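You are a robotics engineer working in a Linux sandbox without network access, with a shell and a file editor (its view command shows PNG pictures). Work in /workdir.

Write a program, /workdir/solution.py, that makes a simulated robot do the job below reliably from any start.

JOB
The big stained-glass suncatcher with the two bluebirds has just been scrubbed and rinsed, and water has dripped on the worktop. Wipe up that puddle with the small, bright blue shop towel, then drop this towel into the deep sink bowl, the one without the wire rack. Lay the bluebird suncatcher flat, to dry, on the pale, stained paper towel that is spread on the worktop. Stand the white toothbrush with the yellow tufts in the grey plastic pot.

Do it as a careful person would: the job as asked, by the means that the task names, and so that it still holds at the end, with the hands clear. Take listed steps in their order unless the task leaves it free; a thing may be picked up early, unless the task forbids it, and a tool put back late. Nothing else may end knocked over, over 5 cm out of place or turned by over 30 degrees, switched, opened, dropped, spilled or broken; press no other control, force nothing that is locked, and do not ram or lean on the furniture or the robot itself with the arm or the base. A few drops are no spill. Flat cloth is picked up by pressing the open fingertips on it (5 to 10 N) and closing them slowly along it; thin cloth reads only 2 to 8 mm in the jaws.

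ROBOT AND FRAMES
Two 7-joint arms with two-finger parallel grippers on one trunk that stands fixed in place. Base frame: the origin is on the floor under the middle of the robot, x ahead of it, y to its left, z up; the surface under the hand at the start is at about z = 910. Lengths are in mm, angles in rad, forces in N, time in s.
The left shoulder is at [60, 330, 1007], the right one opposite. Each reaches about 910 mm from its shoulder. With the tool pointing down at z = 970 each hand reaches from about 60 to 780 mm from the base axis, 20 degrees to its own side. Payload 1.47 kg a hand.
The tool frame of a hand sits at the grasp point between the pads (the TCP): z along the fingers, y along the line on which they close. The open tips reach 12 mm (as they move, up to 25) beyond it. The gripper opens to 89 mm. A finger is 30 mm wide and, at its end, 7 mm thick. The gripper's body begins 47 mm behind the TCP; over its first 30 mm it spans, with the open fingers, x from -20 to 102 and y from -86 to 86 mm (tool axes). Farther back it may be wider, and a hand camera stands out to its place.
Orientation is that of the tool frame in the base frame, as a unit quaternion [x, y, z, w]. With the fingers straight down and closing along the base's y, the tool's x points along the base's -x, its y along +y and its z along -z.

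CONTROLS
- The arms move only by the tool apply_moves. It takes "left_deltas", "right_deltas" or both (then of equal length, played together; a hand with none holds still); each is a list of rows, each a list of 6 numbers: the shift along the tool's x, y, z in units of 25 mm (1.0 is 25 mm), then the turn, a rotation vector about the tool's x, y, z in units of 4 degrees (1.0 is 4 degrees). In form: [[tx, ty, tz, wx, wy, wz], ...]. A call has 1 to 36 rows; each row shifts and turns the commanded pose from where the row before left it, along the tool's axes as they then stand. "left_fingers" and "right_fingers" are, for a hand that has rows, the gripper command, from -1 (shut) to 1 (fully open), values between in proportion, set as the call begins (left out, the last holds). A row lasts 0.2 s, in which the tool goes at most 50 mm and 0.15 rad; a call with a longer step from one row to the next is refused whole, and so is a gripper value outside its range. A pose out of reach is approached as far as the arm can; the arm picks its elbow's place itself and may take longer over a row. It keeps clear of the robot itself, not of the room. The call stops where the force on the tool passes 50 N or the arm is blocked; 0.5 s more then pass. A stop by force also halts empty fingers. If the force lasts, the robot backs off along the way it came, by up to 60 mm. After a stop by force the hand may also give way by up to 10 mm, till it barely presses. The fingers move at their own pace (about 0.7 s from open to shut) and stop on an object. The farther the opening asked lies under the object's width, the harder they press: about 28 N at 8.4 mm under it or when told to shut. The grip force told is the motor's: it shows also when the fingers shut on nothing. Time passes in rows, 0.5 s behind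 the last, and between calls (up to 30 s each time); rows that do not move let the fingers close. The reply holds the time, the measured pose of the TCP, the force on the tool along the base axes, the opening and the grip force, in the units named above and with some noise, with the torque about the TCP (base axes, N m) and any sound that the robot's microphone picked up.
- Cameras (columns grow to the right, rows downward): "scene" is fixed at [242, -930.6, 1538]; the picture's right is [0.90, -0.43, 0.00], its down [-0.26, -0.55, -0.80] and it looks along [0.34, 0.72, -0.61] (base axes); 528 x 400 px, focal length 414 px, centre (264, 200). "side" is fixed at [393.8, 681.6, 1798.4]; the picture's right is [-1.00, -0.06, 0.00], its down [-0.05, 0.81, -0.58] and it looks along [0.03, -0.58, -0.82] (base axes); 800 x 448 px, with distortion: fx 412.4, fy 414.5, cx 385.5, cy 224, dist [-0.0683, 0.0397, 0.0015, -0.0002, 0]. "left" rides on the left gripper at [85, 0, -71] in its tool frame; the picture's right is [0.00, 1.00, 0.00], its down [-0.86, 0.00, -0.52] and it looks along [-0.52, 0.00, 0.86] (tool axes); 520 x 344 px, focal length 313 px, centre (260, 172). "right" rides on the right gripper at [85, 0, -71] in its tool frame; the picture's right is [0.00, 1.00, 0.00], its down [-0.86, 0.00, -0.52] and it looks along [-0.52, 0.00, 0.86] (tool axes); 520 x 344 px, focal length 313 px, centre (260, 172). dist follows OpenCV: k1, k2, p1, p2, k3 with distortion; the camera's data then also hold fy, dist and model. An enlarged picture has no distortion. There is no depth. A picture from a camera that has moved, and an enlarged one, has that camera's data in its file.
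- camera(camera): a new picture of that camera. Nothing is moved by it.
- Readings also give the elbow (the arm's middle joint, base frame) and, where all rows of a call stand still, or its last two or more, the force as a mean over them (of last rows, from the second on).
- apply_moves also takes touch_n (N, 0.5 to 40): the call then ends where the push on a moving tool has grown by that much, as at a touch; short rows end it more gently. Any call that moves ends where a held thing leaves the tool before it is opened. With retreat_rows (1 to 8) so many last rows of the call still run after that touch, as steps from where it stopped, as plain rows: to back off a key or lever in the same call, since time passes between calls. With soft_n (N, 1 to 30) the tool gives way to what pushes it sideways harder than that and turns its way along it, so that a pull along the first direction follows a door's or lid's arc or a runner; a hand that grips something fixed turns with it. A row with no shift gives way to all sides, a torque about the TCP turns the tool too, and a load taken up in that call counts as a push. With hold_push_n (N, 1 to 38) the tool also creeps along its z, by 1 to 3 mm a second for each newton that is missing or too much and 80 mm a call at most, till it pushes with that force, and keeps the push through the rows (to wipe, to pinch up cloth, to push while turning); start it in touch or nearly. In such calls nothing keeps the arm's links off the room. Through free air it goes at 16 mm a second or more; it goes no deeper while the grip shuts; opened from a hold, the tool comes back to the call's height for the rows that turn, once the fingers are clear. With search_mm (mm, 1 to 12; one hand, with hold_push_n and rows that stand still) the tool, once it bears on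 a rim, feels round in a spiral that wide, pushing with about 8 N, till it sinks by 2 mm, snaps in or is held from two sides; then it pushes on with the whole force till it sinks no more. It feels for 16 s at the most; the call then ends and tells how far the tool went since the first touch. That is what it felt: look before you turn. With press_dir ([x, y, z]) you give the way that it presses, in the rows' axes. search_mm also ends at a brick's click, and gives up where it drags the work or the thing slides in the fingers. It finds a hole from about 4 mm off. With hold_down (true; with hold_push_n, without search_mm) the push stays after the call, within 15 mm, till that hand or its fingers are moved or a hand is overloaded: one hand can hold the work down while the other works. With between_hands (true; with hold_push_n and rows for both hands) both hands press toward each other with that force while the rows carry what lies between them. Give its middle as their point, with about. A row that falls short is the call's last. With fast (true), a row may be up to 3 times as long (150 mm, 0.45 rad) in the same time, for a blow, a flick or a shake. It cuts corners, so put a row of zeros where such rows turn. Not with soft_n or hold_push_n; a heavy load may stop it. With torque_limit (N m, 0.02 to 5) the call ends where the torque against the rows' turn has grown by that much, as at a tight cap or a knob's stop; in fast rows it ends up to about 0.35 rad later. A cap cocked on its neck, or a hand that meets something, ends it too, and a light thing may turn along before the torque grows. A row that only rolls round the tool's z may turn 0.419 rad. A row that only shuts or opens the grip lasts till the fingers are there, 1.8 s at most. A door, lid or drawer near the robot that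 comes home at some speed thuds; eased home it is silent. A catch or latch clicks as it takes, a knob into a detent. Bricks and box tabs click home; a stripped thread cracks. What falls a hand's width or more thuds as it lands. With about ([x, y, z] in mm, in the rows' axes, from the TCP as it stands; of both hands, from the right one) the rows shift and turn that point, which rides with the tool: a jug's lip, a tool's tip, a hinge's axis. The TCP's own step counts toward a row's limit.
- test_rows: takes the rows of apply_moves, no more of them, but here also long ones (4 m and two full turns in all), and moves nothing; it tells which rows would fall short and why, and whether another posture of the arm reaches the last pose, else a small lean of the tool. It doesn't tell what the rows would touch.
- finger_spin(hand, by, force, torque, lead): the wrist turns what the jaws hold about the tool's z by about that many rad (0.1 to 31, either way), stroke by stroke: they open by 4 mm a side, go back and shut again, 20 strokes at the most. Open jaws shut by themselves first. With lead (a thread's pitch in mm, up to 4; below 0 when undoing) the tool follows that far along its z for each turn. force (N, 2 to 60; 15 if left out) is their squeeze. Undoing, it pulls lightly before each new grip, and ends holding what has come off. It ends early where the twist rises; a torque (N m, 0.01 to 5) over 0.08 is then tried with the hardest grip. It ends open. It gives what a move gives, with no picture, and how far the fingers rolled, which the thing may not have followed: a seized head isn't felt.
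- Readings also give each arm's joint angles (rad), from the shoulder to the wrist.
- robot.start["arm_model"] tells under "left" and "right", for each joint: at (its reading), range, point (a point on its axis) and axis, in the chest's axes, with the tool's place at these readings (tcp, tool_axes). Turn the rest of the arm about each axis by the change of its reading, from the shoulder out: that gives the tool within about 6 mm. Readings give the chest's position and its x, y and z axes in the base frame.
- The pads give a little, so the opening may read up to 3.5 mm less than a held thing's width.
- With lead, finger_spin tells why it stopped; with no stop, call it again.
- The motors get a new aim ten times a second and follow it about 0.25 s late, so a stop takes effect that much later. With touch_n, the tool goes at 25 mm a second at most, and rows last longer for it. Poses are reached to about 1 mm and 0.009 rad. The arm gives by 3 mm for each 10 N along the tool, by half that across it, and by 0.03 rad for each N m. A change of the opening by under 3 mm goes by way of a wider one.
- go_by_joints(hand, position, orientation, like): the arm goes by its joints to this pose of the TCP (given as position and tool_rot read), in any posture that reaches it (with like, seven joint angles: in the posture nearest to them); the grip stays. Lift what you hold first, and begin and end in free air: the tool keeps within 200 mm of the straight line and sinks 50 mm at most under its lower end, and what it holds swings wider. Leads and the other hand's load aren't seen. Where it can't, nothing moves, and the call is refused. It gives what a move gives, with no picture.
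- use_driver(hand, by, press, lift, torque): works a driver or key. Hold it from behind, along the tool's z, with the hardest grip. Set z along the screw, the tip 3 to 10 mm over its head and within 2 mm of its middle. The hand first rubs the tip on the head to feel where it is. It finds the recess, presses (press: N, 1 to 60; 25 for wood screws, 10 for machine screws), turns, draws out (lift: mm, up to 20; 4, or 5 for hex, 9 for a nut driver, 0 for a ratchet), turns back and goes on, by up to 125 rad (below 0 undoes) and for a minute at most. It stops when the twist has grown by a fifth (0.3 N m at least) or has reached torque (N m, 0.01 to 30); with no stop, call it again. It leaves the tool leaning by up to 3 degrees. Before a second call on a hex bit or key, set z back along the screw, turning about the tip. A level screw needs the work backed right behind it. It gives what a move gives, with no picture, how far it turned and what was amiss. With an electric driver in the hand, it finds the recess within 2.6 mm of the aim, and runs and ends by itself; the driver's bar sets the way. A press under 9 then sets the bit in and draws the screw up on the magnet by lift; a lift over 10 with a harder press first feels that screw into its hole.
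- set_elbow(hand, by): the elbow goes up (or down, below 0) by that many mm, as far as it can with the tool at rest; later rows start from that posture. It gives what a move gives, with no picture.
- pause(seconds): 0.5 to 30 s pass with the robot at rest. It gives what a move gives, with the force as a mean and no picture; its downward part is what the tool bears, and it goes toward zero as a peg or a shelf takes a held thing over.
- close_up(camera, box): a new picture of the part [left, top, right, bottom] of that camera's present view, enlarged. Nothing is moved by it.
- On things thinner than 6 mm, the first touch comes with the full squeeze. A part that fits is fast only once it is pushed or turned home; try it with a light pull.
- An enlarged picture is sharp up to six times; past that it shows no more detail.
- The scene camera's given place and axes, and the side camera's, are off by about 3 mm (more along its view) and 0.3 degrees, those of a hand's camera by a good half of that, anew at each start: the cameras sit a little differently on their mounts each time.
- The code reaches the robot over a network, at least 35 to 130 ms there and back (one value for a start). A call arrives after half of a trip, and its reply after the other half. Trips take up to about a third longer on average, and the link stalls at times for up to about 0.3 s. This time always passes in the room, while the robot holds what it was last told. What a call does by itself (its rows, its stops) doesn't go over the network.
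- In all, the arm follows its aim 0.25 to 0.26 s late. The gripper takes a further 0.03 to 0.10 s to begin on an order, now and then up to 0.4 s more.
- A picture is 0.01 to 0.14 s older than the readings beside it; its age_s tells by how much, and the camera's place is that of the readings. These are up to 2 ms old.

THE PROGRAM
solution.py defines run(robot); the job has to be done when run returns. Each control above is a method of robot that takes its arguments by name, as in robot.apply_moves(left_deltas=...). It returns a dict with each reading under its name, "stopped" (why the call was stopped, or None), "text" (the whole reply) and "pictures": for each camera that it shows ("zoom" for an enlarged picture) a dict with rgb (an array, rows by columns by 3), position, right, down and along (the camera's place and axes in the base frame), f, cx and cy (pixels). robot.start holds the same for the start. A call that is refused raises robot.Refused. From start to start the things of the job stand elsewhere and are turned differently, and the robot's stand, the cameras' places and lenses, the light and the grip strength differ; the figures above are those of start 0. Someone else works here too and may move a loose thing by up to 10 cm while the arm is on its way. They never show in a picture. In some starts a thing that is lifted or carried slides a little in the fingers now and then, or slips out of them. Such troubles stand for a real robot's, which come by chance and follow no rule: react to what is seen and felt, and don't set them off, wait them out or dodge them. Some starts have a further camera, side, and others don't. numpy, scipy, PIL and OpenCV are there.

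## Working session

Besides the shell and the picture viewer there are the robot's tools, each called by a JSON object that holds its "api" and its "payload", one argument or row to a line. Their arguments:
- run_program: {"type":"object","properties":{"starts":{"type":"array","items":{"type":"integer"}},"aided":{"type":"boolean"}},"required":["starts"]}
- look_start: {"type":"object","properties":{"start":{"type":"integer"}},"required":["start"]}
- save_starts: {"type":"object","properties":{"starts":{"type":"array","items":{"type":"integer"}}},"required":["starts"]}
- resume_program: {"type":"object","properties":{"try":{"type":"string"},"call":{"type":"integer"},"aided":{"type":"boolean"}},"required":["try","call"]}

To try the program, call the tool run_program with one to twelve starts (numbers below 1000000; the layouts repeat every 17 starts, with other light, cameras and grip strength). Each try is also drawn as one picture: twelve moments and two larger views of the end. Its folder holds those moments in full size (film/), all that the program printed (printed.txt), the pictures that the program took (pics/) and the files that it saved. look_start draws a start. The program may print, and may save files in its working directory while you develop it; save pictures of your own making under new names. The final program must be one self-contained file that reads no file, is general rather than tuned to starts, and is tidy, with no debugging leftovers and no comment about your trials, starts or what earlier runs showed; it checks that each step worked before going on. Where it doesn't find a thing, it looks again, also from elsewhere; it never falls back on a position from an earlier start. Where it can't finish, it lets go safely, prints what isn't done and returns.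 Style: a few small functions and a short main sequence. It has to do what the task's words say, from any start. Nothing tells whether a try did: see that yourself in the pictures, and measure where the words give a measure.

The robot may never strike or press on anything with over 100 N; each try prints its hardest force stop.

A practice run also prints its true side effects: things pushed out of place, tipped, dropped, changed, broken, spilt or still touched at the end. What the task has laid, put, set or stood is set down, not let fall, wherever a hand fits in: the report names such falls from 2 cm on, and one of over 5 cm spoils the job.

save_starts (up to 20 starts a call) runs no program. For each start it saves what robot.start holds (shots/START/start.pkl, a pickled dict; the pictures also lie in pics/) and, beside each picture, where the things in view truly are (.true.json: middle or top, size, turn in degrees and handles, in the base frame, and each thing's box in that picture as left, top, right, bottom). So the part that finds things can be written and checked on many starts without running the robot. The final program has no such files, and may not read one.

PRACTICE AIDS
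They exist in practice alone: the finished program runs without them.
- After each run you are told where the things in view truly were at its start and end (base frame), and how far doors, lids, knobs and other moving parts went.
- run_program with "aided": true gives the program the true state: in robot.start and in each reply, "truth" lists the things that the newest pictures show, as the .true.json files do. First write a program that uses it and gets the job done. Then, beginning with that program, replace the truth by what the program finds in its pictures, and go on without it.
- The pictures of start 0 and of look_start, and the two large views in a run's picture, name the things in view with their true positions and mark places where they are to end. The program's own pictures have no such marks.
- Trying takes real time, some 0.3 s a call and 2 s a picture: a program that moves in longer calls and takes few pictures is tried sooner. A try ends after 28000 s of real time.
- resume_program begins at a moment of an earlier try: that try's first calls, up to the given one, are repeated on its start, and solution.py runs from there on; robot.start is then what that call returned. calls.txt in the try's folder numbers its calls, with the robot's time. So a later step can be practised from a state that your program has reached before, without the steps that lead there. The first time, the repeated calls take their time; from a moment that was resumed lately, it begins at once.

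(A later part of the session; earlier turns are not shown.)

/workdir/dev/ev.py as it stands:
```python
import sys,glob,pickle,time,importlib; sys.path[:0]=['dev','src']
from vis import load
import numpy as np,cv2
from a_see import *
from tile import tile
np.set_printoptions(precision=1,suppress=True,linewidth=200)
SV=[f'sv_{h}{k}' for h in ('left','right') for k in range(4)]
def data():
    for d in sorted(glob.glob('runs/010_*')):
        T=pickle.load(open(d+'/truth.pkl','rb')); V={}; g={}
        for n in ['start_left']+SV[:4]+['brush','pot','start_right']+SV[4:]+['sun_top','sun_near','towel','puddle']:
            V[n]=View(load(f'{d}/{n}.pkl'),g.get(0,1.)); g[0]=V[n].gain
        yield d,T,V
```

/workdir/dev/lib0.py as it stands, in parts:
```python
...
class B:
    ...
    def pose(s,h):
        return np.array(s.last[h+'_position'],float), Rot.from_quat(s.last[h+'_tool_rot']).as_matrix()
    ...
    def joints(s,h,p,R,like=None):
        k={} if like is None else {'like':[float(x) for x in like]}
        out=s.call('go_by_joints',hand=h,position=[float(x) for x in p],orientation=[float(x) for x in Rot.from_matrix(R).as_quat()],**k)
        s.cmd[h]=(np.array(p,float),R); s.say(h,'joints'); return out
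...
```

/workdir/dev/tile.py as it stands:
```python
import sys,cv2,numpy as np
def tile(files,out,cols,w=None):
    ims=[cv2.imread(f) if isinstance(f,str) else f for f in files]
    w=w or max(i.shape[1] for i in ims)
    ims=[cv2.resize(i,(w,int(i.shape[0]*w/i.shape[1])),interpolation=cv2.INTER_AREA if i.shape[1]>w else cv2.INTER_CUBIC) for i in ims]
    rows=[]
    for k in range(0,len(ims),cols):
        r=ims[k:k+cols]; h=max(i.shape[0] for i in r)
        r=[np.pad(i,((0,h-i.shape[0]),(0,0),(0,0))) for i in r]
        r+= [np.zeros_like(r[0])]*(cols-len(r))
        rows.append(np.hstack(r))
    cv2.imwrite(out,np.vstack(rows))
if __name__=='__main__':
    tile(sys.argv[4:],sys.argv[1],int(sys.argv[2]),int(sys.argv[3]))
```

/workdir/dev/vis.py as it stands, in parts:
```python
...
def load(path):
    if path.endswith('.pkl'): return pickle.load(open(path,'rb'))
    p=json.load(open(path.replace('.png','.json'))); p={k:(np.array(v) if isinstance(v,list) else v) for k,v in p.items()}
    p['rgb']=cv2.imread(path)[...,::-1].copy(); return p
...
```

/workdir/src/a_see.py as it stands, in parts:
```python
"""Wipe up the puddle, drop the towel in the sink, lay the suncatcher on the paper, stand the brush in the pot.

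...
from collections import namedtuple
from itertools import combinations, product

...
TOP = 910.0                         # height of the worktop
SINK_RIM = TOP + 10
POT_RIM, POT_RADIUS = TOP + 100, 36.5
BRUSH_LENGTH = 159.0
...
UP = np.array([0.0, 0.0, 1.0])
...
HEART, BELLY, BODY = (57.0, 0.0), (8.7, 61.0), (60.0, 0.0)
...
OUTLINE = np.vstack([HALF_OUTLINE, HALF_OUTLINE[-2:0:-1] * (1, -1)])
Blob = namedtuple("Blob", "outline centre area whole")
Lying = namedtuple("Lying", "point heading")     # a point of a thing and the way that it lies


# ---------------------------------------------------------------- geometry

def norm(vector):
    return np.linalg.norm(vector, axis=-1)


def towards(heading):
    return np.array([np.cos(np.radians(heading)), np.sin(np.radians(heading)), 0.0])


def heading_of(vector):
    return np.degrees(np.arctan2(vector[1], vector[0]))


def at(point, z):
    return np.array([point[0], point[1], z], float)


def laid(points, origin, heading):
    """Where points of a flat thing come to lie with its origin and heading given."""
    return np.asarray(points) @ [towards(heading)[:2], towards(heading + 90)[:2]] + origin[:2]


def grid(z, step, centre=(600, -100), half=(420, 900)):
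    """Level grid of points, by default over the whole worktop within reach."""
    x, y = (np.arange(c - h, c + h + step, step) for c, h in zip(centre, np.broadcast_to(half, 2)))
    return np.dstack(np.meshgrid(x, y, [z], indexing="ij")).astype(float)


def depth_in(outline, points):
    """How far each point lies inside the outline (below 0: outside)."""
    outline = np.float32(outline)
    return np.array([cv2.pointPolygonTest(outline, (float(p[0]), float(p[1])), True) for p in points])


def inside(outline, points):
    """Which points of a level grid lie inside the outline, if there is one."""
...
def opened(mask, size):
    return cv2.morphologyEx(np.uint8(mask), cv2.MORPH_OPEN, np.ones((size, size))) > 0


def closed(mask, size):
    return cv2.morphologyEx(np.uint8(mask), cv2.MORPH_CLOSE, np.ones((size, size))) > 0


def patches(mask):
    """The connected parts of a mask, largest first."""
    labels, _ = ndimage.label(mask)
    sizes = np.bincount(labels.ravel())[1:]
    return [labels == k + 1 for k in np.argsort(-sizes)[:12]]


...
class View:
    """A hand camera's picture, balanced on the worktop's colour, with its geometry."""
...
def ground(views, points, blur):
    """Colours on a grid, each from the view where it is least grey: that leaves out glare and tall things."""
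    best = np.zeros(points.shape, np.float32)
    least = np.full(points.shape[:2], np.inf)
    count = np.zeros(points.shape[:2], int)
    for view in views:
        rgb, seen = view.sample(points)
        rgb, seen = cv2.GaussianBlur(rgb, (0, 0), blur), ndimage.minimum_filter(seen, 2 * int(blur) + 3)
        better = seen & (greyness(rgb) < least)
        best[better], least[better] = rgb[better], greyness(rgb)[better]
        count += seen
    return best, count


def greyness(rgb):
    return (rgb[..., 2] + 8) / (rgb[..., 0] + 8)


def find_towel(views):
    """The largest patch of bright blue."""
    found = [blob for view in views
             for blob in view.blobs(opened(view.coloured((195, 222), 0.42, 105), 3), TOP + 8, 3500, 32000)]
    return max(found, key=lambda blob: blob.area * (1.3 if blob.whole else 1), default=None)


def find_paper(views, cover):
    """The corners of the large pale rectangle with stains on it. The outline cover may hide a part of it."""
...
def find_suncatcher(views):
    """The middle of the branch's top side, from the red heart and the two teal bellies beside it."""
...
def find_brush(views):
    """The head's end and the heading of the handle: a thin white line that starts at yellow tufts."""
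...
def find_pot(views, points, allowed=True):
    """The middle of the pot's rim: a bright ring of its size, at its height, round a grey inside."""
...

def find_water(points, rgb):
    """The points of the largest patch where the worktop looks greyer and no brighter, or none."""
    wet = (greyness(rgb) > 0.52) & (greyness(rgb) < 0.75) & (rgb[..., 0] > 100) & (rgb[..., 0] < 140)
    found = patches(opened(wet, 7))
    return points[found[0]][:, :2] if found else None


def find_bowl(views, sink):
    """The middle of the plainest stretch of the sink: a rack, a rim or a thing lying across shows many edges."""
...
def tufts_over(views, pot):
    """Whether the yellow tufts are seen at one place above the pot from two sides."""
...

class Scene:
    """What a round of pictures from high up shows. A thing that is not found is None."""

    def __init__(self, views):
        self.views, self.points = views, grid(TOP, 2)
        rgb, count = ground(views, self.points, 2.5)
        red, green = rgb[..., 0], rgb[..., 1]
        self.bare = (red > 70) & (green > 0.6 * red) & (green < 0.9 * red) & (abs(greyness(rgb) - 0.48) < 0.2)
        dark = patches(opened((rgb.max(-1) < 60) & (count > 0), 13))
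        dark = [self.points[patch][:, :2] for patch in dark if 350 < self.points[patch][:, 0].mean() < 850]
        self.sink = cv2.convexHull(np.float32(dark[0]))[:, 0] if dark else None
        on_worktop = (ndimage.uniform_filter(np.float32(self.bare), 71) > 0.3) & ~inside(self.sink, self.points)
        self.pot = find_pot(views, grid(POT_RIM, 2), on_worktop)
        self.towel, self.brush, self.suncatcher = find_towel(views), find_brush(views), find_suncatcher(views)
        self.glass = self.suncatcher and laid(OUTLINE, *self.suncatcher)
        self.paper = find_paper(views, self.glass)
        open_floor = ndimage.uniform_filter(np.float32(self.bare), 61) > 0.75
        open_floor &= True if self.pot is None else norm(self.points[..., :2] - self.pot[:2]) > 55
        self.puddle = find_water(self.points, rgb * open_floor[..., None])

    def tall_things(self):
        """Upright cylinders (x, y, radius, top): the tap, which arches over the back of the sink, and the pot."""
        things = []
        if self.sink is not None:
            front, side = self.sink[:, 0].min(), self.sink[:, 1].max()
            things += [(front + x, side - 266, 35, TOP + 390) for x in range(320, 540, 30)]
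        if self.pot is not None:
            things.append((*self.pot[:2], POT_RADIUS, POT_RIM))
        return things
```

```bash
cd /workdir; python - <<'E'
s=open('src/a_see.py').read()
i=s.index("class Scene:")
s=s[:i]+'''def find_sink(points, rgb, seen):
    """The corners of the large dark rectangle that is let into the worktop."""
    for patch in patches(opened((rgb.max(-1) < 60) & seen, 13)):
        low, high = points[patch].min(0), points[patch].max(0)
        if 400 < high[0] - low[0] < 700 and high[1] - low[1] > 250:
            return np.array([(low[0], low[1]), (low[0], high[1]), (high[0], high[1]), (high[0], low[1])])
    return None


class Scene:
    """What a round of pictures from high up shows. A thing that is not found is None."""

    def __init__(self, views):
        self.views, self.points = views, grid(TOP, 2)
        rgb, seen = ground(views, self.points, 2.5)
        red, green = rgb[..., 0], rgb[..., 1]
        self.bare = (red > 70) & (green > 0.6 * red) & (green < 0.9 * red) & (abs(greyness(rgb) - 0.48) < 0.2)
        bare_around = ndimage.uniform_filter(np.float32(self.bare), 65, mode="constant")
        self.sink = find_sink(self.points, rgb, seen)
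        self.pot = find_pot(views, grid(POT_RIM, 2), (bare_around > 0.35) & ~inside(self.sink, self.points))
        self.towel, self.brush, self.suncatcher = find_towel(views), find_brush(views), find_suncatcher(views)
        self.glass = self.suncatcher and laid(OUTLINE, *self.suncatcher)
        self.paper = find_paper(views, self.glass)
        off_pot = self.pot is None or norm(self.points[..., :2] - self.pot[:2]) > 55
        self.puddle = find_water(self.points, rgb, (bare_around > 0.6) & off_pot)

    def tall_things(self, pot=True):
        """Upright cylinders (x, y, radius, top): the tap, which arches over the back of the sink, and the pot."""
        things = []
        if self.sink is not None:
            front, side = self.sink[1]
            things += [(front + x, side - 266, 35, TOP + 390) for x in range(320, 540, 30)]
        if pot and self.pot is not None:
            things.append((*self.pot[:2], POT_RADIUS, POT_RIM))
        return things
'''
s=s.replace('''def find_water(points, rgb):''','''def find_water(points, rgb, allowed):''').replace("found = patches(opened(wet, 7))","found = patches(opened(wet & allowed, 7))")
s=s.replace('''    count = np.zeros(points.shape[:2], int)
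''','').replace('''        count += seen
    return best, count''','''    return best, least < np.inf''')
s=s.replace('''Lying = namedtuple("Lying", "point heading")     # a point of a thing and the way that it lies
''','''Lying = namedtuple("Lying", "point heading")     # a point of a thing and the way that it lies
Pose = namedtuple("Pose", "point axes")          # of the tool


class Trouble(Exception):
    """A step did not go as it should."""
''')
open('src/a_see.py','w').write(s)
E
cat > src/b_move.py <<'E'


# ---------------------------------------------------------------- moving

CAMERA = np.array([85.0, 0.0, -71.0])       # the hand camera's place in the tool frame
CAMERA_TILT = 31                            # with the fingers leaning this much, it looks straight down
TIP = np.array([-15.0, 0.0, 24.0])          # the corner of the nearly shut fingertips that is lowest when they lean
HAND = np.array([*product((-15, 15), (-45, 0, 45), (20, -15)),
                 *product((-20, 10, 40, 70, 105), np.linspace(-86, 86, 7), (-47, -95)),
                 *product((-50, 0, 50), (-50, 0, 50), (-140, -190, -240, -290))])
POSTURE = [-0.1, -0.8, 0.2, 2.1, 0.1, 1.25, 0.1]    # joint angles that leave the wrist room to turn either way
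OPEN = 89.0


def lean(heading, tilt, roll=0):
    """Tool axes with the fingers leaning from straight down towards a heading; at roll 0 the camera is on top."""
    return Rotation.from_euler("ZYZ", [heading, 180 - tilt, 180 + roll], degrees=True).as_matrix()


def moved(pose, shift):
    return Pose(pose.point + shift, pose.axes)


def placing(tool_point, place, axes):
    """The pose that brings a point of the tool frame to a place."""
    return Pose(np.asarray(place, float) - axes @ tool_point, axes)


def looking_at(point, heading, tilt, height=240):
    """The pose from which the hand camera has the point in the middle of its picture."""
    eye = point + height * (UP - np.tan(np.radians(tilt - CAMERA_TILT)) * towards(heading))
    return placing(CAMERA, eye, lean(heading, tilt))


def clearance(points, cylinders):
    """The least distance from any of the points to any upright cylinder (x, y, radius, top)."""
    gaps = [np.hypot(np.maximum(norm(points[:, :2] - (x, y)) - radius, 0), np.maximum(points[:, 2] - top, 0)).min()
            for x, y, radius, top in cylinders]
    return min(gaps, default=np.inf)


class Arm:
    """One arm with its gripper and camera. It keeps the commanded pose, from which all rows start."""

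    def __init__(self, robot, name):
        self.robot, self.name, self.side = robot, name, 1 if name == "left" else -1
        self.shoulder = np.array([60.0, 330.0 * self.side, 1007.0])
        self.home = Pose(np.array([360.0, 450.0 * self.side, TOP + 340]), lean(0, CAMERA_TILT))
        self.reply, self.gain, self.least_width = robot.start, 1.0, None
        self.pose = self.measured()

    def reading(self, name):
        return self.reply[f"{self.name}_{name}"]

    def measured(self):
        return Pose(np.array(self.reading("position"), float), Rotation.from_quat(self.reading("tool_rot")).as_matrix())

    def heading_to(self, point):
        return heading_of(point[:2] - self.shoulder[:2])

    def rows(self, poses, step, turn):
        """Rows that lead straight from pose to pose, of at most step mm and turn rad each."""
        rows, (point, axes) = [], self.pose
        for goal in poses:
            spin = Rotation.from_matrix(axes.T @ goal.axes).as_rotvec()
            count = int(np.ceil(max(norm(goal.point - point) / step, norm(spin) / turn, 1e-6)))
            for _ in range(count):
                rows.append([*axes.T @ (goal.point - point) / count / 25, *np.degrees(spin) / count / 4])
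                axes = axes @ Rotation.from_rotvec(spin / count).as_matrix()
            point = goal.point
        return np.array(rows).tolist()

    def within_reach(self, pose):
        """A quick estimate from the arm's build: the last joint is 247 mm behind the TCP, the one before 76 beside it."""
        to_shoulder = (self.shoulder - pose.point) @ pose.axes + (0, 0, 247)
        return np.hypot(norm(to_shoulder[:2]) - 76, to_shoulder[2]) < 640

    def can(self, poses, obstacles):
        """Whether the hand can go through the poses from where it is, and is clear of the obstacles at them."""
        if not all(self.within_reach(p) and clearance(HAND @ p.axes.T + p.point, obstacles) > 12 for p in poses):
            return False
        try:
            reply = self.robot.test_rows(**{f"{self.name}_deltas": self.rows(poses, 300, 1.0)})
        except self.robot.Refused:
            return False
        note("test", self.name, poses[-1].point, poses[-1].axes[:, 2], reply["text"][:200])
        return "every row is in reach" in reply["text"]

    def go(self, *poses, step=40, turn=0.12, rest=1, width=None, **options):
        """Go through the poses, with the fingers set to a width. Tells whether a touch ended the move."""
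        rows = self.rows(poses, step, turn) + [[0.0] * 6] * rest
        goal = poses[-1] if poses else self.pose
        if width is not None:
            options[f"{self.name}_fingers"] = 2 * width / OPEN - 1
        for first in range(0, len(rows), 36):
            self.reply = self.robot.apply_moves(**{f"{self.name}_deltas": rows[first:first + 36]}, **options)
            if self.reply["stopped"]:
                break
        stopped, now = self.reply["stopped"], self.measured()
        on_course = norm(Rotation.from_matrix(now.axes.T @ goal.axes).as_rotvec()) < 0.05
        arrived = on_course and not stopped and "hold_push_n" not in options and norm(now.point - goal.point) < 8
        self.pose = goal if arrived else Pose(now.point, goal.axes if on_course else now.axes)
        note("go", self.name, self.reply["time"], goal.point, now.point - goal.point, now.axes[:, 2], "F", self.reading("wrist_force"), "w", self.reading("width"), "q", np.array(self.reading("joint angles")), "el", self.reading("elbow"), stopped or "")
        if self.least_width and (self.reading("width") < self.least_width or "left the tool" in (stopped or "")):
            self.least_width = None
            raise Trouble("the thing slipped out of the fingers")
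        if stopped and "touch_n" not in options:
            raise Trouble(stopped)
        return bool(stopped)

    def rise(self, height, **options):
        self.go(moved(self.pose, height * UP), **options)

    def settle(self, pose):
        """Come to a pose exactly: make up for what a quick move has left over."""
        self.go(pose, step=8)
        error = pose.point - self.measured().point
        if norm(error) > 1.2:
            self.go(moved(self.pose, error))

    def feel_down(self, z, force):
        """Lower the TCP slowly as far as the height z. Tells whether it touched something on the way."""
        return self.go(Pose(at(self.pose.point, z), self.pose.axes), step=4, rest=0, touch_n=force)

    def press(self, *poses, force, **options):
        """Move while pressing down on the worktop."""
        self.go(*poses, hold_push_n=force, press_dir=(-UP @ self.pose.axes).tolist(), **options)

    def hold(self, least, most):
        """Check that the shut fingers have a thing of such a width, and watch over it from now on."""
        if not least < self.reading("width") < most:
            raise Trouble(f"the fingers shut to {self.reading('width')} mm")
        self.least_width = least

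    def release(self, width):
        self.least_width = None
        self.go(rest=4, width=width)

    def swing_to(self, pose, **options):
        """Go to a pose in free air by the joints. Tells whether the arm could."""
        try:
            self.reply = self.robot.go_by_joints(hand=self.name, position=pose.point.tolist(), **options,
                                                 orientation=Rotation.from_matrix(pose.axes).as_quat().tolist())
        except self.robot.Refused as refusal:
            note("refused", refusal)
            return False
        self.pose = self.measured() if self.reply["stopped"] else pose
        return not self.reply["stopped"]

    def park(self):
        """Leave upwards, and wait high up at the side with the fingers open."""
        if self.pose.point[2] < TOP + 200:
            self.go(Pose(at(self.pose.point, TOP + 200), self.pose.axes), step=25, rest=0)
        self.go(Pose(self.home.point, self.pose.axes), width=OPEN, rest=0)
        if not self.swing_to(self.home, like=POSTURE):
            self.go(self.home)

    def look(self, pose=None):
        if pose:
            self.go(pose, rest=2)
        view = View(self.robot.camera(camera=self.name)["pictures"][self.name], self.gain)
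        self.gain = view.gain
        return view


def first_possible(plans, obstacles):
    """The first of the plans, each an arm with its poses, that can be carried out."""
    for arm, poses in plans:
        if arm.can(poses, obstacles):
            return arm, poses
    raise Trouble("there is no way to reach it")


def found(thing, name):
    if thing is None:
        raise Trouble(f"{name} is not to be seen")
    return thing
E
cat > src/c_job.py <<'E'


# ---------------------------------------------------------------- plans

def towel_pinches(arms, towel):
    """Ways to look at the towel and then to press on it, a little inside its near edge."""
    for arm in sorted(arms, key=lambda arm: norm(arm.shoulder[:2] - towel.centre)):
        heading = arm.heading_to(towel.centre)
        line = towel.centre - np.outer(np.arange(0, 70, 2), towards(heading)[:2])
        depth = depth_in(towel.outline, line)
        spot = line[depth >= min(34, depth.max())][-1]
        for tilt in (42, 48, 25):
            pinch = Pose(at(spot, TOP + 25), lean(heading, tilt))
            yield arm, [looking_at(at(towel.centre, TOP), heading, tilt + 6), moved(pinch, 45 * UP), pinch]


def wiping_strokes(arm, water, beyond):
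    """Strokes side by side that cover the water and run on for a little beyond it."""
    middle = water.mean(0)
    for heading in (0, arm.heading_to(middle), -45, 45):
        along, across = laid(water - middle, np.zeros(2), -heading).T
        lanes = np.linspace(across.min() + 6, across.max() - 6, 1 + int(np.ceil(max(np.ptp(across) - 12, 0) / 20)))
        ends = laid([(u, v) for v in lanes for u in (along.min() - 22, along.max() + beyond)], middle, heading)
        yield arm, [Pose(at(end, TOP + 30), lean(heading, 25)) for end in ends]


def suncatcher_places(scene):
    """Ways for the suncatcher to lie, best first: central and well on the paper, with room all round."""
    middle, start = scene.paper.mean(0), scene.suncatcher
    free = scene.bare | ndimage.maximum_filter(inside(scene.paper, scene.points) | inside(scene.glass, scene.points), 13)
    room = 2 * ndimage.distance_transform_edt(closed(free, 3) & ~inside(scene.sink, scene.points))
    mesh = grid(0, 8, BODY, 200)
    body = mesh[inside(OUTLINE, mesh)][:, :2]
    on_paper = inside(scene.paper, scene.points)
    standing = scene.tall_things()[-2:]
    places = []
    for turn, dx, dy in product(range(-180, 180, 15), range(-45, 46, 15), range(-45, 46, 15)):
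        heading = start.heading + turn
        origin = laid(np.negative(BODY), middle + (dx, dy), heading)
        points = laid(body, origin, heading)
        cells = np.transpose((points - scene.points[0, 0, :2]) / 2)
        gap = min(ndimage.map_coordinates(room, cells, order=0).min(),
                  clearance(np.column_stack([points, np.full(len(points), TOP)]), standing))
        share = ndimage.map_coordinates(on_paper, cells, order=0).mean()
        score = share - np.hypot(dx, dy) / 400 - abs(turn) / 4000 - max(30 - gap, 0) / 60
        if gap > 6:
            places.append((score, Lying(origin, heading)))
    for _, place in sorted(places, key=lambda pair: -pair[0])[:150]:
        on_the_way = np.vstack([laid(body, *between(start, place, share)) for share in np.linspace(0.2, 1, 12)])
        if clearance(np.column_stack([on_the_way, np.full(len(on_the_way), TOP)]), standing) > 10:
            yield place


def between(start, end, share):
    return Lying(start.point[:2] + share * (end.point[:2] - start.point[:2]),
                 start.heading + share * (end.heading - start.heading))


def suncatcher_moves(arms, scene):
    """Ways to look at the suncatcher, grip it across the branch and carry it, level, to a place on the paper."""
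    start = scene.suncatcher
    for place, tilt, arm, side in product(list(suncatcher_places(scene)), (12, 25, 35), arms, (-90, 90)):
        way = [between(start, place, share) for share in (0, 0.33, 0.67, 1)]
        way = [Pose(at(laid((2, 0), *lying), TOP + 55), lean(lying.heading + side, tilt)) for lying in way]
        look = looking_at(start.point, start.heading + side, CAMERA_TILT)
        yield arm, [look, way[0], moved(way[0], -30 * UP), *way, moved(way[-1], -30 * UP)]


def brush_grips(arms, brush, pot):
    """Ways to look at the brush and then to grip its neck, with the fingers leaning towards the handle."""
    neck = brush.point + 48 * towards(brush.heading)
    arms = sorted(arms, key=lambda arm: norm(arm.shoulder - pot))
    for tilt, arm in product((40, 30), arms):
        grip = placing(TIP, neck, lean(brush.heading, tilt))
        if any(arm.within_reach(poses[-1]) for _, poses in brush_insertions(arm, pot, grip, brush)):
            look = looking_at(neck + 20 * towards(brush.heading), brush.heading, tilt)
            yield arm, [look, moved(grip, 30 * UP), grip]


def brush_insertions(arm, pot, grip, brush):
    """Ways to hang the gripped brush over the pot, lower it in and lean it a little away from the hand."""
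    foot = (brush.point + BRUSH_LENGTH * towards(brush.heading) + 6 * UP - grip.point) @ grip.axes
    tilt = 90 - np.degrees(np.arccos(-grip.axes[2, 2]))
    for turn in (0, -30, 30, -60, 60, -90, 90):
        heading = arm.heading_to(pot) + turn
        upright, leaning = lean(heading, tilt, 180), lean(heading, tilt - 10, 180)
        yield arm, [placing(foot, pot + 35 * UP, upright), placing(foot, pot - 45 * UP, upright),
                    placing(foot, at(pot + 6 * towards(heading), TOP + 22), leaning)]


# ---------------------------------------------------------------- the job

class Job:
    """The steps of the job, each with a check of whether it holds, and what is known about the worktop."""

    def __init__(self, robot):
        self.arms = [Arm(robot, "right"), Arm(robot, "left")]
        self.scene, self.bowl, self.water, self.wiped = None, None, None, False

    def survey(self, attempt):
        """Look over the whole worktop from high up; with each attempt, from somewhat different places."""
        shift = 35 * towards(120 * attempt) * min(attempt, 1)
        views = []
        for arm in self.arms:
            arm.park()
        for arm in self.arms:
            for x, y, tilt in ((330, 430, 31), (330, 150, 31), (440, 50, 42),
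                               (470, 150, 55), (440, 320, 42), (470, 450, 55)):
                views.append(arm.look(placing(CAMERA, shift + (x, y * arm.side, TOP + 480), lean(0, tilt))))
            arm.go(arm.home)
        self.scene = Scene(views)
        if self.bowl is None:
            self.bowl = find_bowl(views, self.scene.sink)
        note("SCENE", {k: v for k, v in vars(self.scene).items() if k in ("pot", "brush", "suncatcher", "sink", "paper")}, "towel", self.scene.towel and self.scene.towel[1:], "puddle", self.scene.puddle is not None and (self.scene.puddle.min(0), self.scene.puddle.max(0)), "bowl", self.bowl)

    def look_round(self, arm, point, height):
        """Three pictures of a point from different sides, so that glare falls on different places in them."""
        heading = arm.heading_to(point)
        poses = [looking_at(point, heading + turn, tilt, height)
                 for tilt, turn in ((52, -25), (52, 25), (36, 0), (20, 0), (62, 0))]
        return [arm.look(pose) for pose in islice((p for p in poses if arm.can([p], self.scene.tall_things())), 3)]

    def approach(self, thing, name, find, plans):
        """Plan a grasp, look closely on the way there, and plan again till the thing is seen where it was expected."""
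        for _ in range(4):
            arm, poses = first_possible(plans(found(thing, name)), self.scene.tall_things())
            for other in self.arms:
                if other is not arm and other.pose is not other.home:
                    other.park()
            thing = found(find([arm.look(poses[0])]), name)
            note("CLOSE", name, thing[1:] if isinstance(thing, Blob) else thing)
            chosen, better = first_possible(plans(thing), self.scene.tall_things())
            if chosen is arm and norm(better[1].point - poses[1].point) < 20:
                return arm, better[1:], thing
        raise Trouble(f"{name} does not stay in one place")

    def spot_water(self, arm, around):
        points = grid(TOP, 2, around, 150)
        rgb, seen = ground(self.look_round(arm, at(around, TOP), 310), points, 2.5)
        if not seen[70:80, 70:80].all():
            raise Trouble("the place of the puddle is not to be seen")
        water = find_water(points, rgb, norm(points[..., :2] - around) < 110)
        note("WATER", None if water is None else (water.min(0), water.max(0), len(water) * 4))
        arm.go(arm.home)
        return water

    def towel_in_bowl(self):
        scene = self.scene
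        if not self.wiped or scene.towel is None:
            return False
        on_glass = scene.glass is not None and depth_in(scene.glass, [scene.towel.centre])[0] > 0
        return (norm(scene.towel.centre - self.bowl[:2]) < 190 and not on_glass
                and depth_in(scene.sink, scene.towel.outline).min() > 15)

    def wipe_and_drop(self):
        found(self.bowl, "the empty sink bowl")
        if self.water is None and not self.wiped:
            middle = found(self.scene.puddle, "the puddle").mean(0)
            nearest = min(self.arms, key=lambda arm: norm(arm.shoulder[:2] - middle))
            self.water = found(self.spot_water(nearest, middle), "the puddle")
        arm = self.pinch_towel()
        if not self.wiped:
            self.wipe(arm)
        self.drop_towel(arm)

    def pinch_towel(self):
        arm, (above, pinch), _ = self.approach(self.scene.towel, "the towel", find_towel,
                                               lambda towel: towel_pinches(self.arms, towel))
        arm.go(above, width=70, rest=2)
        if not arm.feel_down(TOP + 5, 5):
            raise Trouble("the towel does not lie on the worktop")
        for width in (55, 40, 25, 10, 0):
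            arm.press(force=7, width=width, rest=3)
        arm.hold(0.8, 25)
        back = -towards(arm.heading_to(pinch.point))
        arm.go(moved(arm.pose, 40 * UP + 10 * back), moved(arm.pose, 80 * UP + 50 * back), step=15)
        return arm

    def wipe(self, arm):
        """Wipe over the water twice, then let the other hand look at the place; go on till it is dry."""
        other = self.arms[arm is self.arms[0]]
        middle = self.water.mean(0)
        for _ in range(4):
            for beyond in (12, 35):
                _, ends = first_possible(wiping_strokes(arm, self.water, beyond), self.scene.tall_things())
                if beyond == 12:
                    arm.go(moved(ends[0], 110 * UP), step=25)
                for start, end in zip(ends[::2], ends[1::2]):
                    arm.go(moved(start, 40 * UP), moved(start, 15 * UP), step=20)
                    arm.feel_down(TOP + 10, 4)
                    arm.press(force=6, rest=2)
                    arm.press(Pose(at(end.point, arm.pose.point[2]), end.axes), force=6, step=10)
                    arm.rise(40, step=20, rest=0)
            arm.go(Pose(at(middle + (0, 230 * arm.side), TOP + 190), arm.pose.axes), step=25)
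            water = self.spot_water(other, middle)
            if water is None:
                self.wiped = True
                return
            self.water = water
        raise Trouble("the worktop is still wet")

    def drop_towel(self, arm):
        ways = [Pose(at(self.bowl - 25 * towards(heading), SINK_RIM - 55), lean(heading, tilt))
                for tilt in (10, 25, 35) for heading in (0, arm.heading_to(self.bowl))]
        _, (above, low) = first_possible(((arm, [moved(way, 180 * UP), way]) for way in ways), self.scene.tall_things())
        arm.go(above, step=25)
        arm.go(moved(low, 100 * UP), step=15)
        if arm.feel_down(low.point[2], 3) and arm.pose.point[2] > SINK_RIM:
            raise Trouble("something is in the way over the bowl")
        arm.release(OPEN)
        arm.go(above, step=20)

    def suncatcher_on_paper(self):
        scene = self.scene
        if scene.suncatcher is None or scene.paper is None:
            return False
        return depth_in(scene.paper, [laid(BODY, *scene.suncatcher)])[0] > 45

    def lay_suncatcher(self):
        scene = self.scene
        found(scene.paper, "the paper towel")

        def plans(lying):
            scene.suncatcher = lying
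            return suncatcher_moves(self.arms, scene)

        arm, (above, _, *way, _), lying = self.approach(scene.suncatcher, "the suncatcher", find_suncatcher, plans)
        on_sink = scene.sink is not None and depth_in(scene.sink, [lying.point])[0] > 0
        underside, tip = SINK_RIM if on_sink else TOP, (above.axes @ TIP)[2]
        arm.go(moved(above, 15 * UP), width=49, rest=2)
        arm.settle(above)
        if arm.feel_down(underside - 9 - tip, 3):
            if arm.pose.point[2] + tip > underside + 3.5:
                raise Trouble("a finger came down on the glass")
            arm.rise(1)
        arm.go(width=0, rest=5)
        arm.hold(24, 43)
        arm.rise(25, step=5)
        arm.go(*[Pose(at(pose.point, arm.pose.point[2]), pose.axes) for pose in way[1:]], step=12, turn=0.06)
        arm.feel_down(TOP + 10, 6)
        arm.release(48)
        arm.rise(30, step=6)

    def brush_in_pot(self):
        pot = self.scene.pot
        if pot is None:
            return False
        if tufts_over(self.scene.views, pot):
            return True
        if self.scene.brush is not None and norm(self.scene.brush.point[:2] - pot[:2]) > 130:
            return False
        arm = min(self.arms, key=lambda arm: norm(arm.shoulder - pot))
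        views = self.look_round(arm, pot, 300)
        arm.go(arm.home)
        return tufts_over(views, pot)

    def stand_brush(self):
        scene = self.scene
        found(scene.pot, "the pot")
        arm, (above, grip), brush = self.approach(scene.brush, "the toothbrush", find_brush,
                                                  lambda brush: brush_grips(self.arms, brush, scene.pot))
        arm.go(moved(above, 15 * UP), width=36, rest=2)
        arm.settle(moved(grip, 20 * UP))
        arm.feel_down(grip.point[2] - 8, 3)
        arm.rise(2.5)
        arm.go(width=0, rest=5)
        arm.hold(2.5, 16)
        grip = arm.measured()
        arm.rise(30, step=8, rest=0)
        arm.rise(150, step=25)
        self.put_in_pot(arm, grip, brush)

    def put_in_pot(self, arm, grip, brush):
        scene = self.scene
        looks = [looking_at(scene.pot + 60 * towards(heading + 90), heading, tilt, 230)
                 for tilt in (40, 55) for heading in (brush.heading, arm.heading_to(scene.pot))]
        _, (look,) = first_possible(((arm, [look]) for look in looks), scene.tall_things())
        scene.pot = found(find_pot([arm.look(look)], grid(POT_RIM, 1.5, scene.pot[:2], 160)), "the pot")
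        note("POT", scene.pot)
        _, (above, within, low) = first_possible(brush_insertions(arm, scene.pot, grip, brush), scene.tall_things(False))
        arm.go(moved(above, 20 * UP), step=25, turn=0.09)
        arm.settle(above)
        if arm.go(within, step=5, touch_n=2.5):
            raise Trouble("the brush met the pot's rim")
        arm.look()
        arm.go(low, step=8, turn=0.04, touch_n=2.5)
        arm.look()
        arm.feel_down(low.point[2] - 24, 2)
        arm.release(32)
        arm.go(moved(arm.pose, -75 * arm.pose.axes[:, 2]), step=12)

    def let_go(self):
        """Set down what a hand still holds, right below it, and open the fingers."""
        for arm in self.arms:
            try:
                if arm.least_width or arm.pose.point[2] < TOP + 50:
                    if arm.least_width:
                        arm.feel_down(TOP + 10, 3)
                    arm.release(min(arm.reading("width") + 25, OPEN))
            except Trouble as trouble:
                print(f"While letting go: {trouble}")


def run(robot):
    job = Job(robot)
    job.survey(0)
    for name, is_done, do in (("wipe up the puddle and drop the towel in the sink", job.towel_in_bowl, job.wipe_and_drop),
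                              ("lay the suncatcher on the paper towel", job.suncatcher_on_paper, job.lay_suncatcher),
                              ("stand the toothbrush in the pot", job.brush_in_pot, job.stand_brush)):
        for attempt in range(5):
            if is_done():
                break
            try:
                do()
            except Trouble as trouble:
                print(f"Trying to {name}: {trouble}")
                job.let_go()
            job.survey(attempt)
        print("Done:" if is_done() else "Not done:", name)
E
cat > src/z_dbg.py <<'E'


np.set_printoptions(precision=2, suppress=True, linewidth=400)
def note(*a):
    import sys
    LOG.write(" ".join(str(x) for x in a).replace("\n", " ") + "\n"); LOG.flush()
LOG = open("log.txt", "w")
E
cat > build.sh <<'E'
#!/bin/bash
cd /workdir; cat src/a_see.py src/b_move.py src/c_job.py src/z_dbg.py > solution.py
E
chmod +x build.sh; sed -i 's/from itertools import combinations, product/from itertools import combinations, islice, product/' src/a_see.py; ./build.sh
cat > dev/t14.py <<'E'
from ev import *
import os; os.chdir('/tmp'); sys.path.insert(0,'/workdir')
import solution as S; os.chdir('/workdir')
import lib0
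print(np.abs(S.lean(20,35,180)-lib0.lean(20,35,180)).max(), np.abs(S.lean(-70,15)-lib0.lean(-70,15)).max())
class R: 
    start=pickle.load(open('shots/0/start.pkl','rb'))
    def test_rows(s,**k): return {'text':'every row is in reach'}
arms=[S.Arm(R(),'right'),S.Arm(R(),'left')]
out=[]
for d,T,V in data():
    o=(np.array(T['bluebird suncatcher']['centre'])-[663,-282,923])[:2]
    s=S.Scene([V[n] for n in SV+['sun_top','pot','start_left','start_right']]); t=time.time()
    print(d[-2:],o,'pot',s.pot,'puddle',s.puddle.min(0)-o,s.puddle.max(0)-o,'sink',s.sink[1]-o)
    ob=s.tall_things()
    def show(n,plans):
        try: a,p=S.first_possible(plans,ob); print('   ',n,a.name,p[-1].point,'head',round(S.heading_of(p[-1].axes[:,2])),'tilt',round(np.degrees(np.arccos(-p[-1].axes[2,2]))),round(time.time()-t,1)); return a,p
        except S.Trouble as e: print('   ',n,'FAIL')
    a,p=show('towel',S.towel_pinches(arms,s.towel)); show('wipe',S.wiping_strokes(a,s.puddle,35))
    a,p=show('sun',S.suncatcher_moves(arms,s)); show('brush',S.brush_grips(arms,s.brush,s.pot))
    turn=S.heading_of(p[-1].axes[:,2])-S.heading_of(p[1].axes[:,2]); h=s.suncatcher.heading+turn
    im=np.uint8(np.dstack([s.bare]*3)*120); 
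    im[inside(s.sink,s.points)]+=np.uint8([100,0,0]); im[inside(laid(OUTLINE,p[-1].point,h),s.points)]+=np.uint8([0,0,100]); im[inside(s.paper,s.points)]+=np.uint8([0,100,0]); im[norm(s.points[...,:2]-s.pot[:2])<36]=255
    out.append(im[::-1,::-1][:,100:650].copy())
tile(out,'view/a.png',4,400)
E
python dev/t14.py
```

```text
1.1102230246251565e-16 2.7755575615628914e-16
17 [0. 0.] pot [ 372.  446. 1010.] puddle [320. -38.] [394.  34.] sink [ 264. -206.]
    towel right [829.65 -79.62 935.  ] head 18 tilt 42 0.0
    wipe right [429.  28. 940.] head 0 tilt 25 0.0
    sun right [678.51   5.09 935.  ] head 47 tilt 12 0.3
    brush left [350.95 101.3  938.03] head 90 tilt 40 0.3
18 [ 50. -50.] pot [ 414.  424. 1010.] puddle [324. -32.] [390.  30.] sink [ 266. -206.]
    towel right [ 879.62 -128.09  935.  ] head 14 tilt 42 0.0
    wipe right [475. -26. 940.] head 0 tilt 25 0.0
    sun right [659.06 -64.12 935.  ] head 2 tilt 12 0.3
    brush left [402.31  54.59 938.03] head 90 tilt 40 0.3
19 [0. 0.] pot [ 424.  192. 1010.] puddle [324. -38.] [394.  30.] sink [ 264. -206.]
    towel right [827.04 -78.22 935.  ] head 18 tilt 42 0.0
    wipe right [429.  24. 940.] head 0 tilt 25 0.0
    sun right [675.52   4.9  935.  ] head 47 tilt 12 0.3
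    brush left [349.62 102.4  938.03] head 90 tilt 40 0.3
20 [0. 0.] pot [ 562.  300. 1010.] puddle [326. -34.] [394.  34.] sink [ 262. -204.]
    towel right [828.72 -78.37 935.  ] head 18 tilt 42 0.0
    wipe right [429.  28. 940.] head 0 tilt 25 0.0
    sun right [678.03   5.95 935.  ] head 47 tilt 12 0.3
    brush left [349.75 102.28 938.03] head 90 tilt 40 0.3
22 [0. 0.] pot [ 488.  218. 1010.] puddle [320. -38.] [392.  32.] sink [ 264. -206.]
    towel right [831.12 -78.24 935.  ] head 18 tilt 42 0.0
    wipe right [427.  26. 940.] head 0 tilt 25 0.0
    sun right [679.97   5.62 935.  ] head 47 tilt 12 0.3
    brush left [349.09  99.87 938.03] head 90 tilt 40 0.3
24 [ 0. 50.] pot [ 252.  406. 1010.] puddle [322. -34.] [390.  30.] sink [ 264. -206.]
    towel right [828.99 -28.42 935.  ] head 21 tilt 42 0.0
    wipe right [425.  74. 940.] head 0 tilt 25 0.0
    sun right [608.06  54.01 935.  ] head -13 tilt 12 0.4
    brush left [351.41 152.56 938.03] head 90 tilt 40 0.4
26 [  0. -50.] pot [ 734.  286. 1010.] puddle [326. -32.] [390.  30.] sink [ 266. -206.]
    towel right [ 830.46 -127.13  935.  ] head 15 tilt 42 0.0
    wipe right [425. -26. 940.] head 0 tilt 25 0.0
    sun right [679.02 -45.03 935.  ] head 47 tilt 12 0.3
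    brush left [347.95  54.7  938.03] head 90 tilt 40 0.3
27 [  0. -50.] pot [ 734.  300. 1010.] puddle [324. -34.] [394.  32.] sink [ 266. -206.]
    towel right [ 829.53 -127.86  935.  ] head 15 tilt 42 0.0
    wipe right [429. -24. 940.] head 0 tilt 25 0.0
    sun right [609.08 -62.6  935.  ] head 2 tilt 12 0.3
    brush left [350.1   51.09 938.03] head 90 tilt 40 0.3
28 [50.  0.] pot [ 680.  260. 1010.] puddle [320. -34.] [394.  32.] sink [ 264. -206.]
    towel right [877.95 -77.89 935.  ] head 17 tilt 48 0.0
    wipe right [479.  26. 940.] head 0 tilt 25 0.0
    sun right [658.21 -12.93 935.  ] head 2 tilt 12 0.3
    brush left [401.5  102.72 938.03] head 90 tilt 40 0.3
30 [  0. -50.] pot [ 570.  170. 1010.] puddle [322. -30.] [392.  34.] sink [ 262. -206.]
    towel right [ 830.95 -129.32  935.  ] head 15 tilt 42 0.0
    wipe right [427. -22. 940.] head 0 tilt 25 0.0
    sun right [622.9  -62.57 935.  ] head 2 tilt 12 0.3
    brush left [349.43  51.66 938.03] head 90 tilt 40 0.3
31 [ 50. 150.] pot [ 494.  414. 1010.] puddle [326. -34.] [388.  26.] sink [ 264. -208.]
    towel left [883.16  84.6  935.  ] head -17 tilt 48 0.0
    wipe left [473. 170. 940.] head 0 tilt 25 0.0
    sun left [672.16 122.45 935.  ] head 2 tilt 25 0.3
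    brush left [401.17 255.25 938.03] head 90 tilt 40 0.3
33 [  50. -250.] pot [ 460.  124. 1010.] puddle [324. -34.] [390.  30.] sink [ 264. -204.]
    towel right [ 875.27 -315.09  935.  ] head 1 tilt 42 0.0
    wipe right [ 475. -226.  940.] head 0 tilt 25 0.0
    sun right [ 672.82 -277.02  935.  ] head 2 tilt 12 0.3
    brush right [ 400.36 -147.31  938.03] head 90 tilt 40 0.3
```

View /workdir/view/a.png

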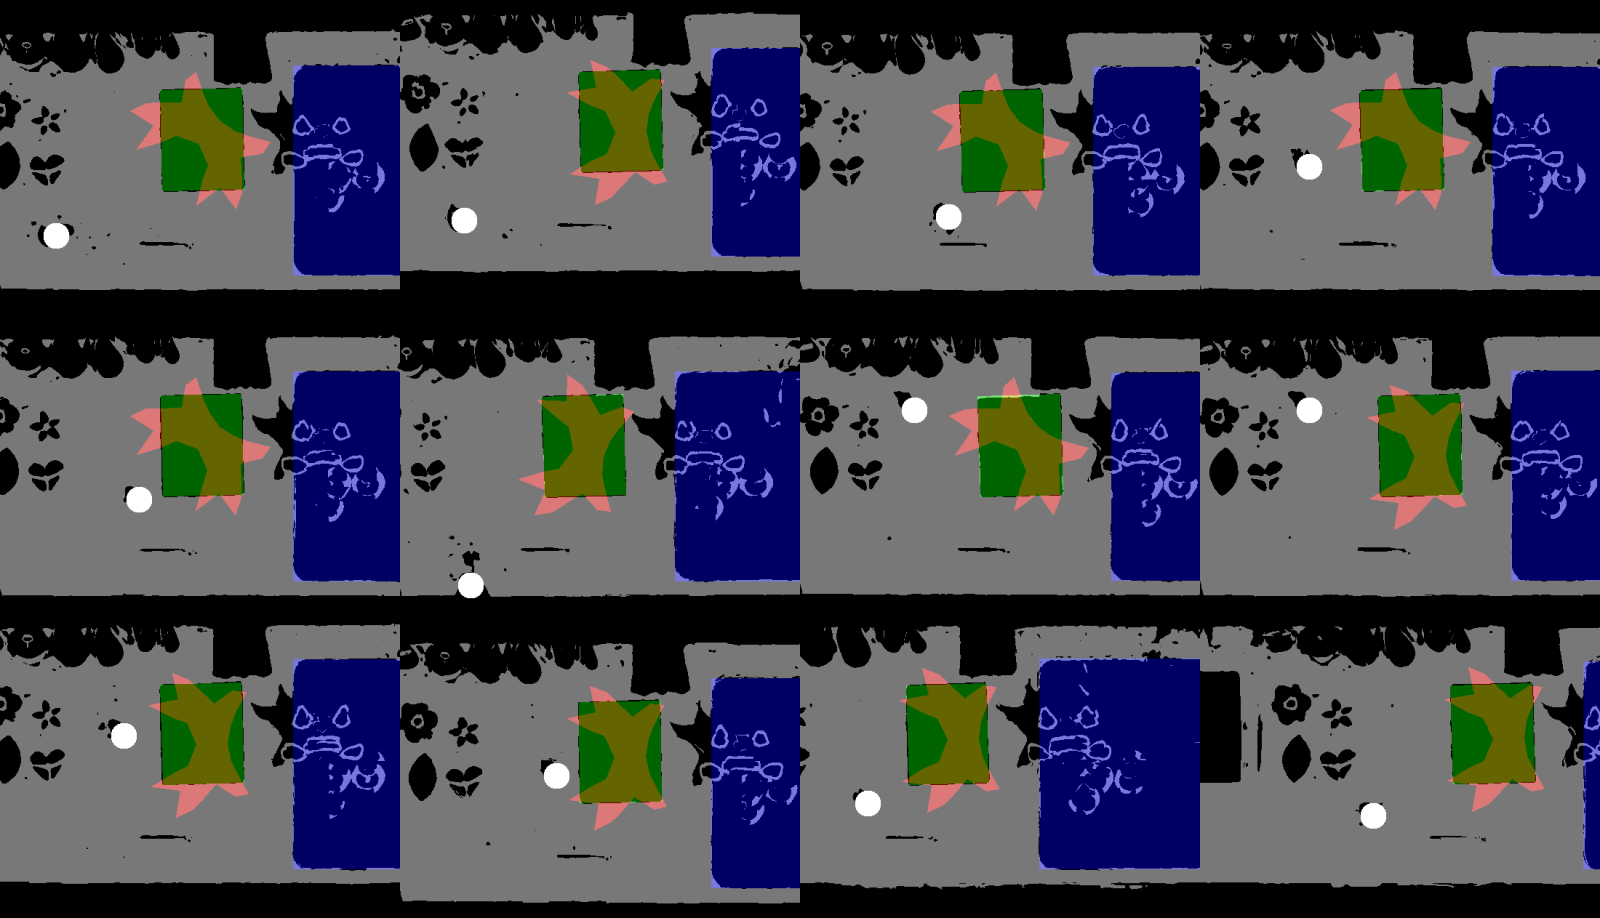

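```bash
cd /workdir; sed -i 's|abs(turn) / 4000|abs(turn) / 1800|' src/c_job.py; ./build.sh
```

```text
(no output)
```

{"api": "run_program", "payload": {
  "starts": [0]
}}

```text
start 0: the program ran to its end; ended at 501 s after 368 calls; force stops 0; side effects: none; picture: runs/011_start0/film.png
truly, at the start (base frame, mm): shop towel middle [861.0, -64.0, 919.0], its own corners [[791.0, 14.0, 916.0], [796.0, -148.0, 922.0], [934.0, -127.0, 937.0], [931.0, 10.0, 925.0]], 82% lying open; deep sink bowl top [525.0, -410.0, 692.0], turned -90.0 degrees; bluebird suncatcher middle [663.0, -282.0, 923.0], turned -88.0 degrees; stained paper towel middle [635.0, 45.0, 911.0], its own corners [[493.0, 155.0, 910.0], [499.0, -72.0, 911.0], [777.0, -65.0, 912.0], [771.0, 162.0, 911.0]], 100% lying open; yellow tufted toothbrush middle [346.0, 140.0, 916.0], turned -91.0 degrees; brush pot top [373.0, 447.0, 914.0], turned 73.0 degrees; brush pot middle [373.0, 447.0, 960.0], turned 73.0 degrees; towel unit drawer middle [464.0, 30.0, 788.0], slid to 0.0 (shut 0.0, open 475.0)
truly, at the end (base frame, mm): shop towel middle [392.0, -415.0, 704.0], its own corners [[367.0, -421.0, 693.0], [328.0, -472.0, 721.0], [452.0, -438.0, 719.0], [427.0, -381.0, 694.0]], 33% lying open; deep sink bowl top [525.0, -410.0, 692.0], turned -90.0 degrees; bluebird suncatcher middle [638.0, 55.0, 913.0], turned 1.0 degrees; stained paper towel middle [635.0, 45.0, 910.0], its own corners [[493.0, 156.0, 910.0], [498.0, -72.0, 910.0], [777.0, -66.0, 910.0], [772.0, 162.0, 910.0]], 100% lying open; yellow tufted toothbrush middle [392.0, 449.0, 982.0], turned 83.0 degrees; brush pot top [373.0, 447.0, 914.0], turned 73.0 degrees; brush pot middle [373.0, 447.0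, 960.0], turned 73.0 degrees; mixer tap spout middle [702.0, -475.0, 1188.0], turned to 0.0 degrees (shut 0.0, open 60.0); heart suncatcher middle [543.0, 470.0, 912.0], turned -82.0 degrees; leaf suncatcher middle [569.0, 584.0, 912.0], turned -96.0 degrees
truly, parts that move: towel unit drawer slides from 0 (shut) to 475 (open) mm: 0 at the start, 0 to 0 on the way, 0 at the end; mixer tap spout turns from 0 (shut) to 60 (open) degrees: 0 at the start, 0 to 0 on the way, 0 at the end; tap lever turns from 0 (shut) to 40 (open) degrees: 0 at the start, 0 to 0 on the way, 0 at the end; supply unit drawer slides from 0 (shut) to 475 (open) mm: 0 at the start, 0 to 0 on the way, 0 at the end
Trying to wipe up the puddle and drop the towel in the sink: the towel is not to be seen
Trying to wipe up the puddle and drop the towel in the sink: the towel is not to be seen
Trying to wipe up the puddle and drop the towel in the sink: the towel is not to be seen
Trying to wipe up the puddle and drop the towel in the sink: the towel is not to be seen
Not done: wipe up the puddle and drop the towel in the sink
Done: lay the suncatcher on the paper towel
Done: stand the toothbrush in the pot
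```

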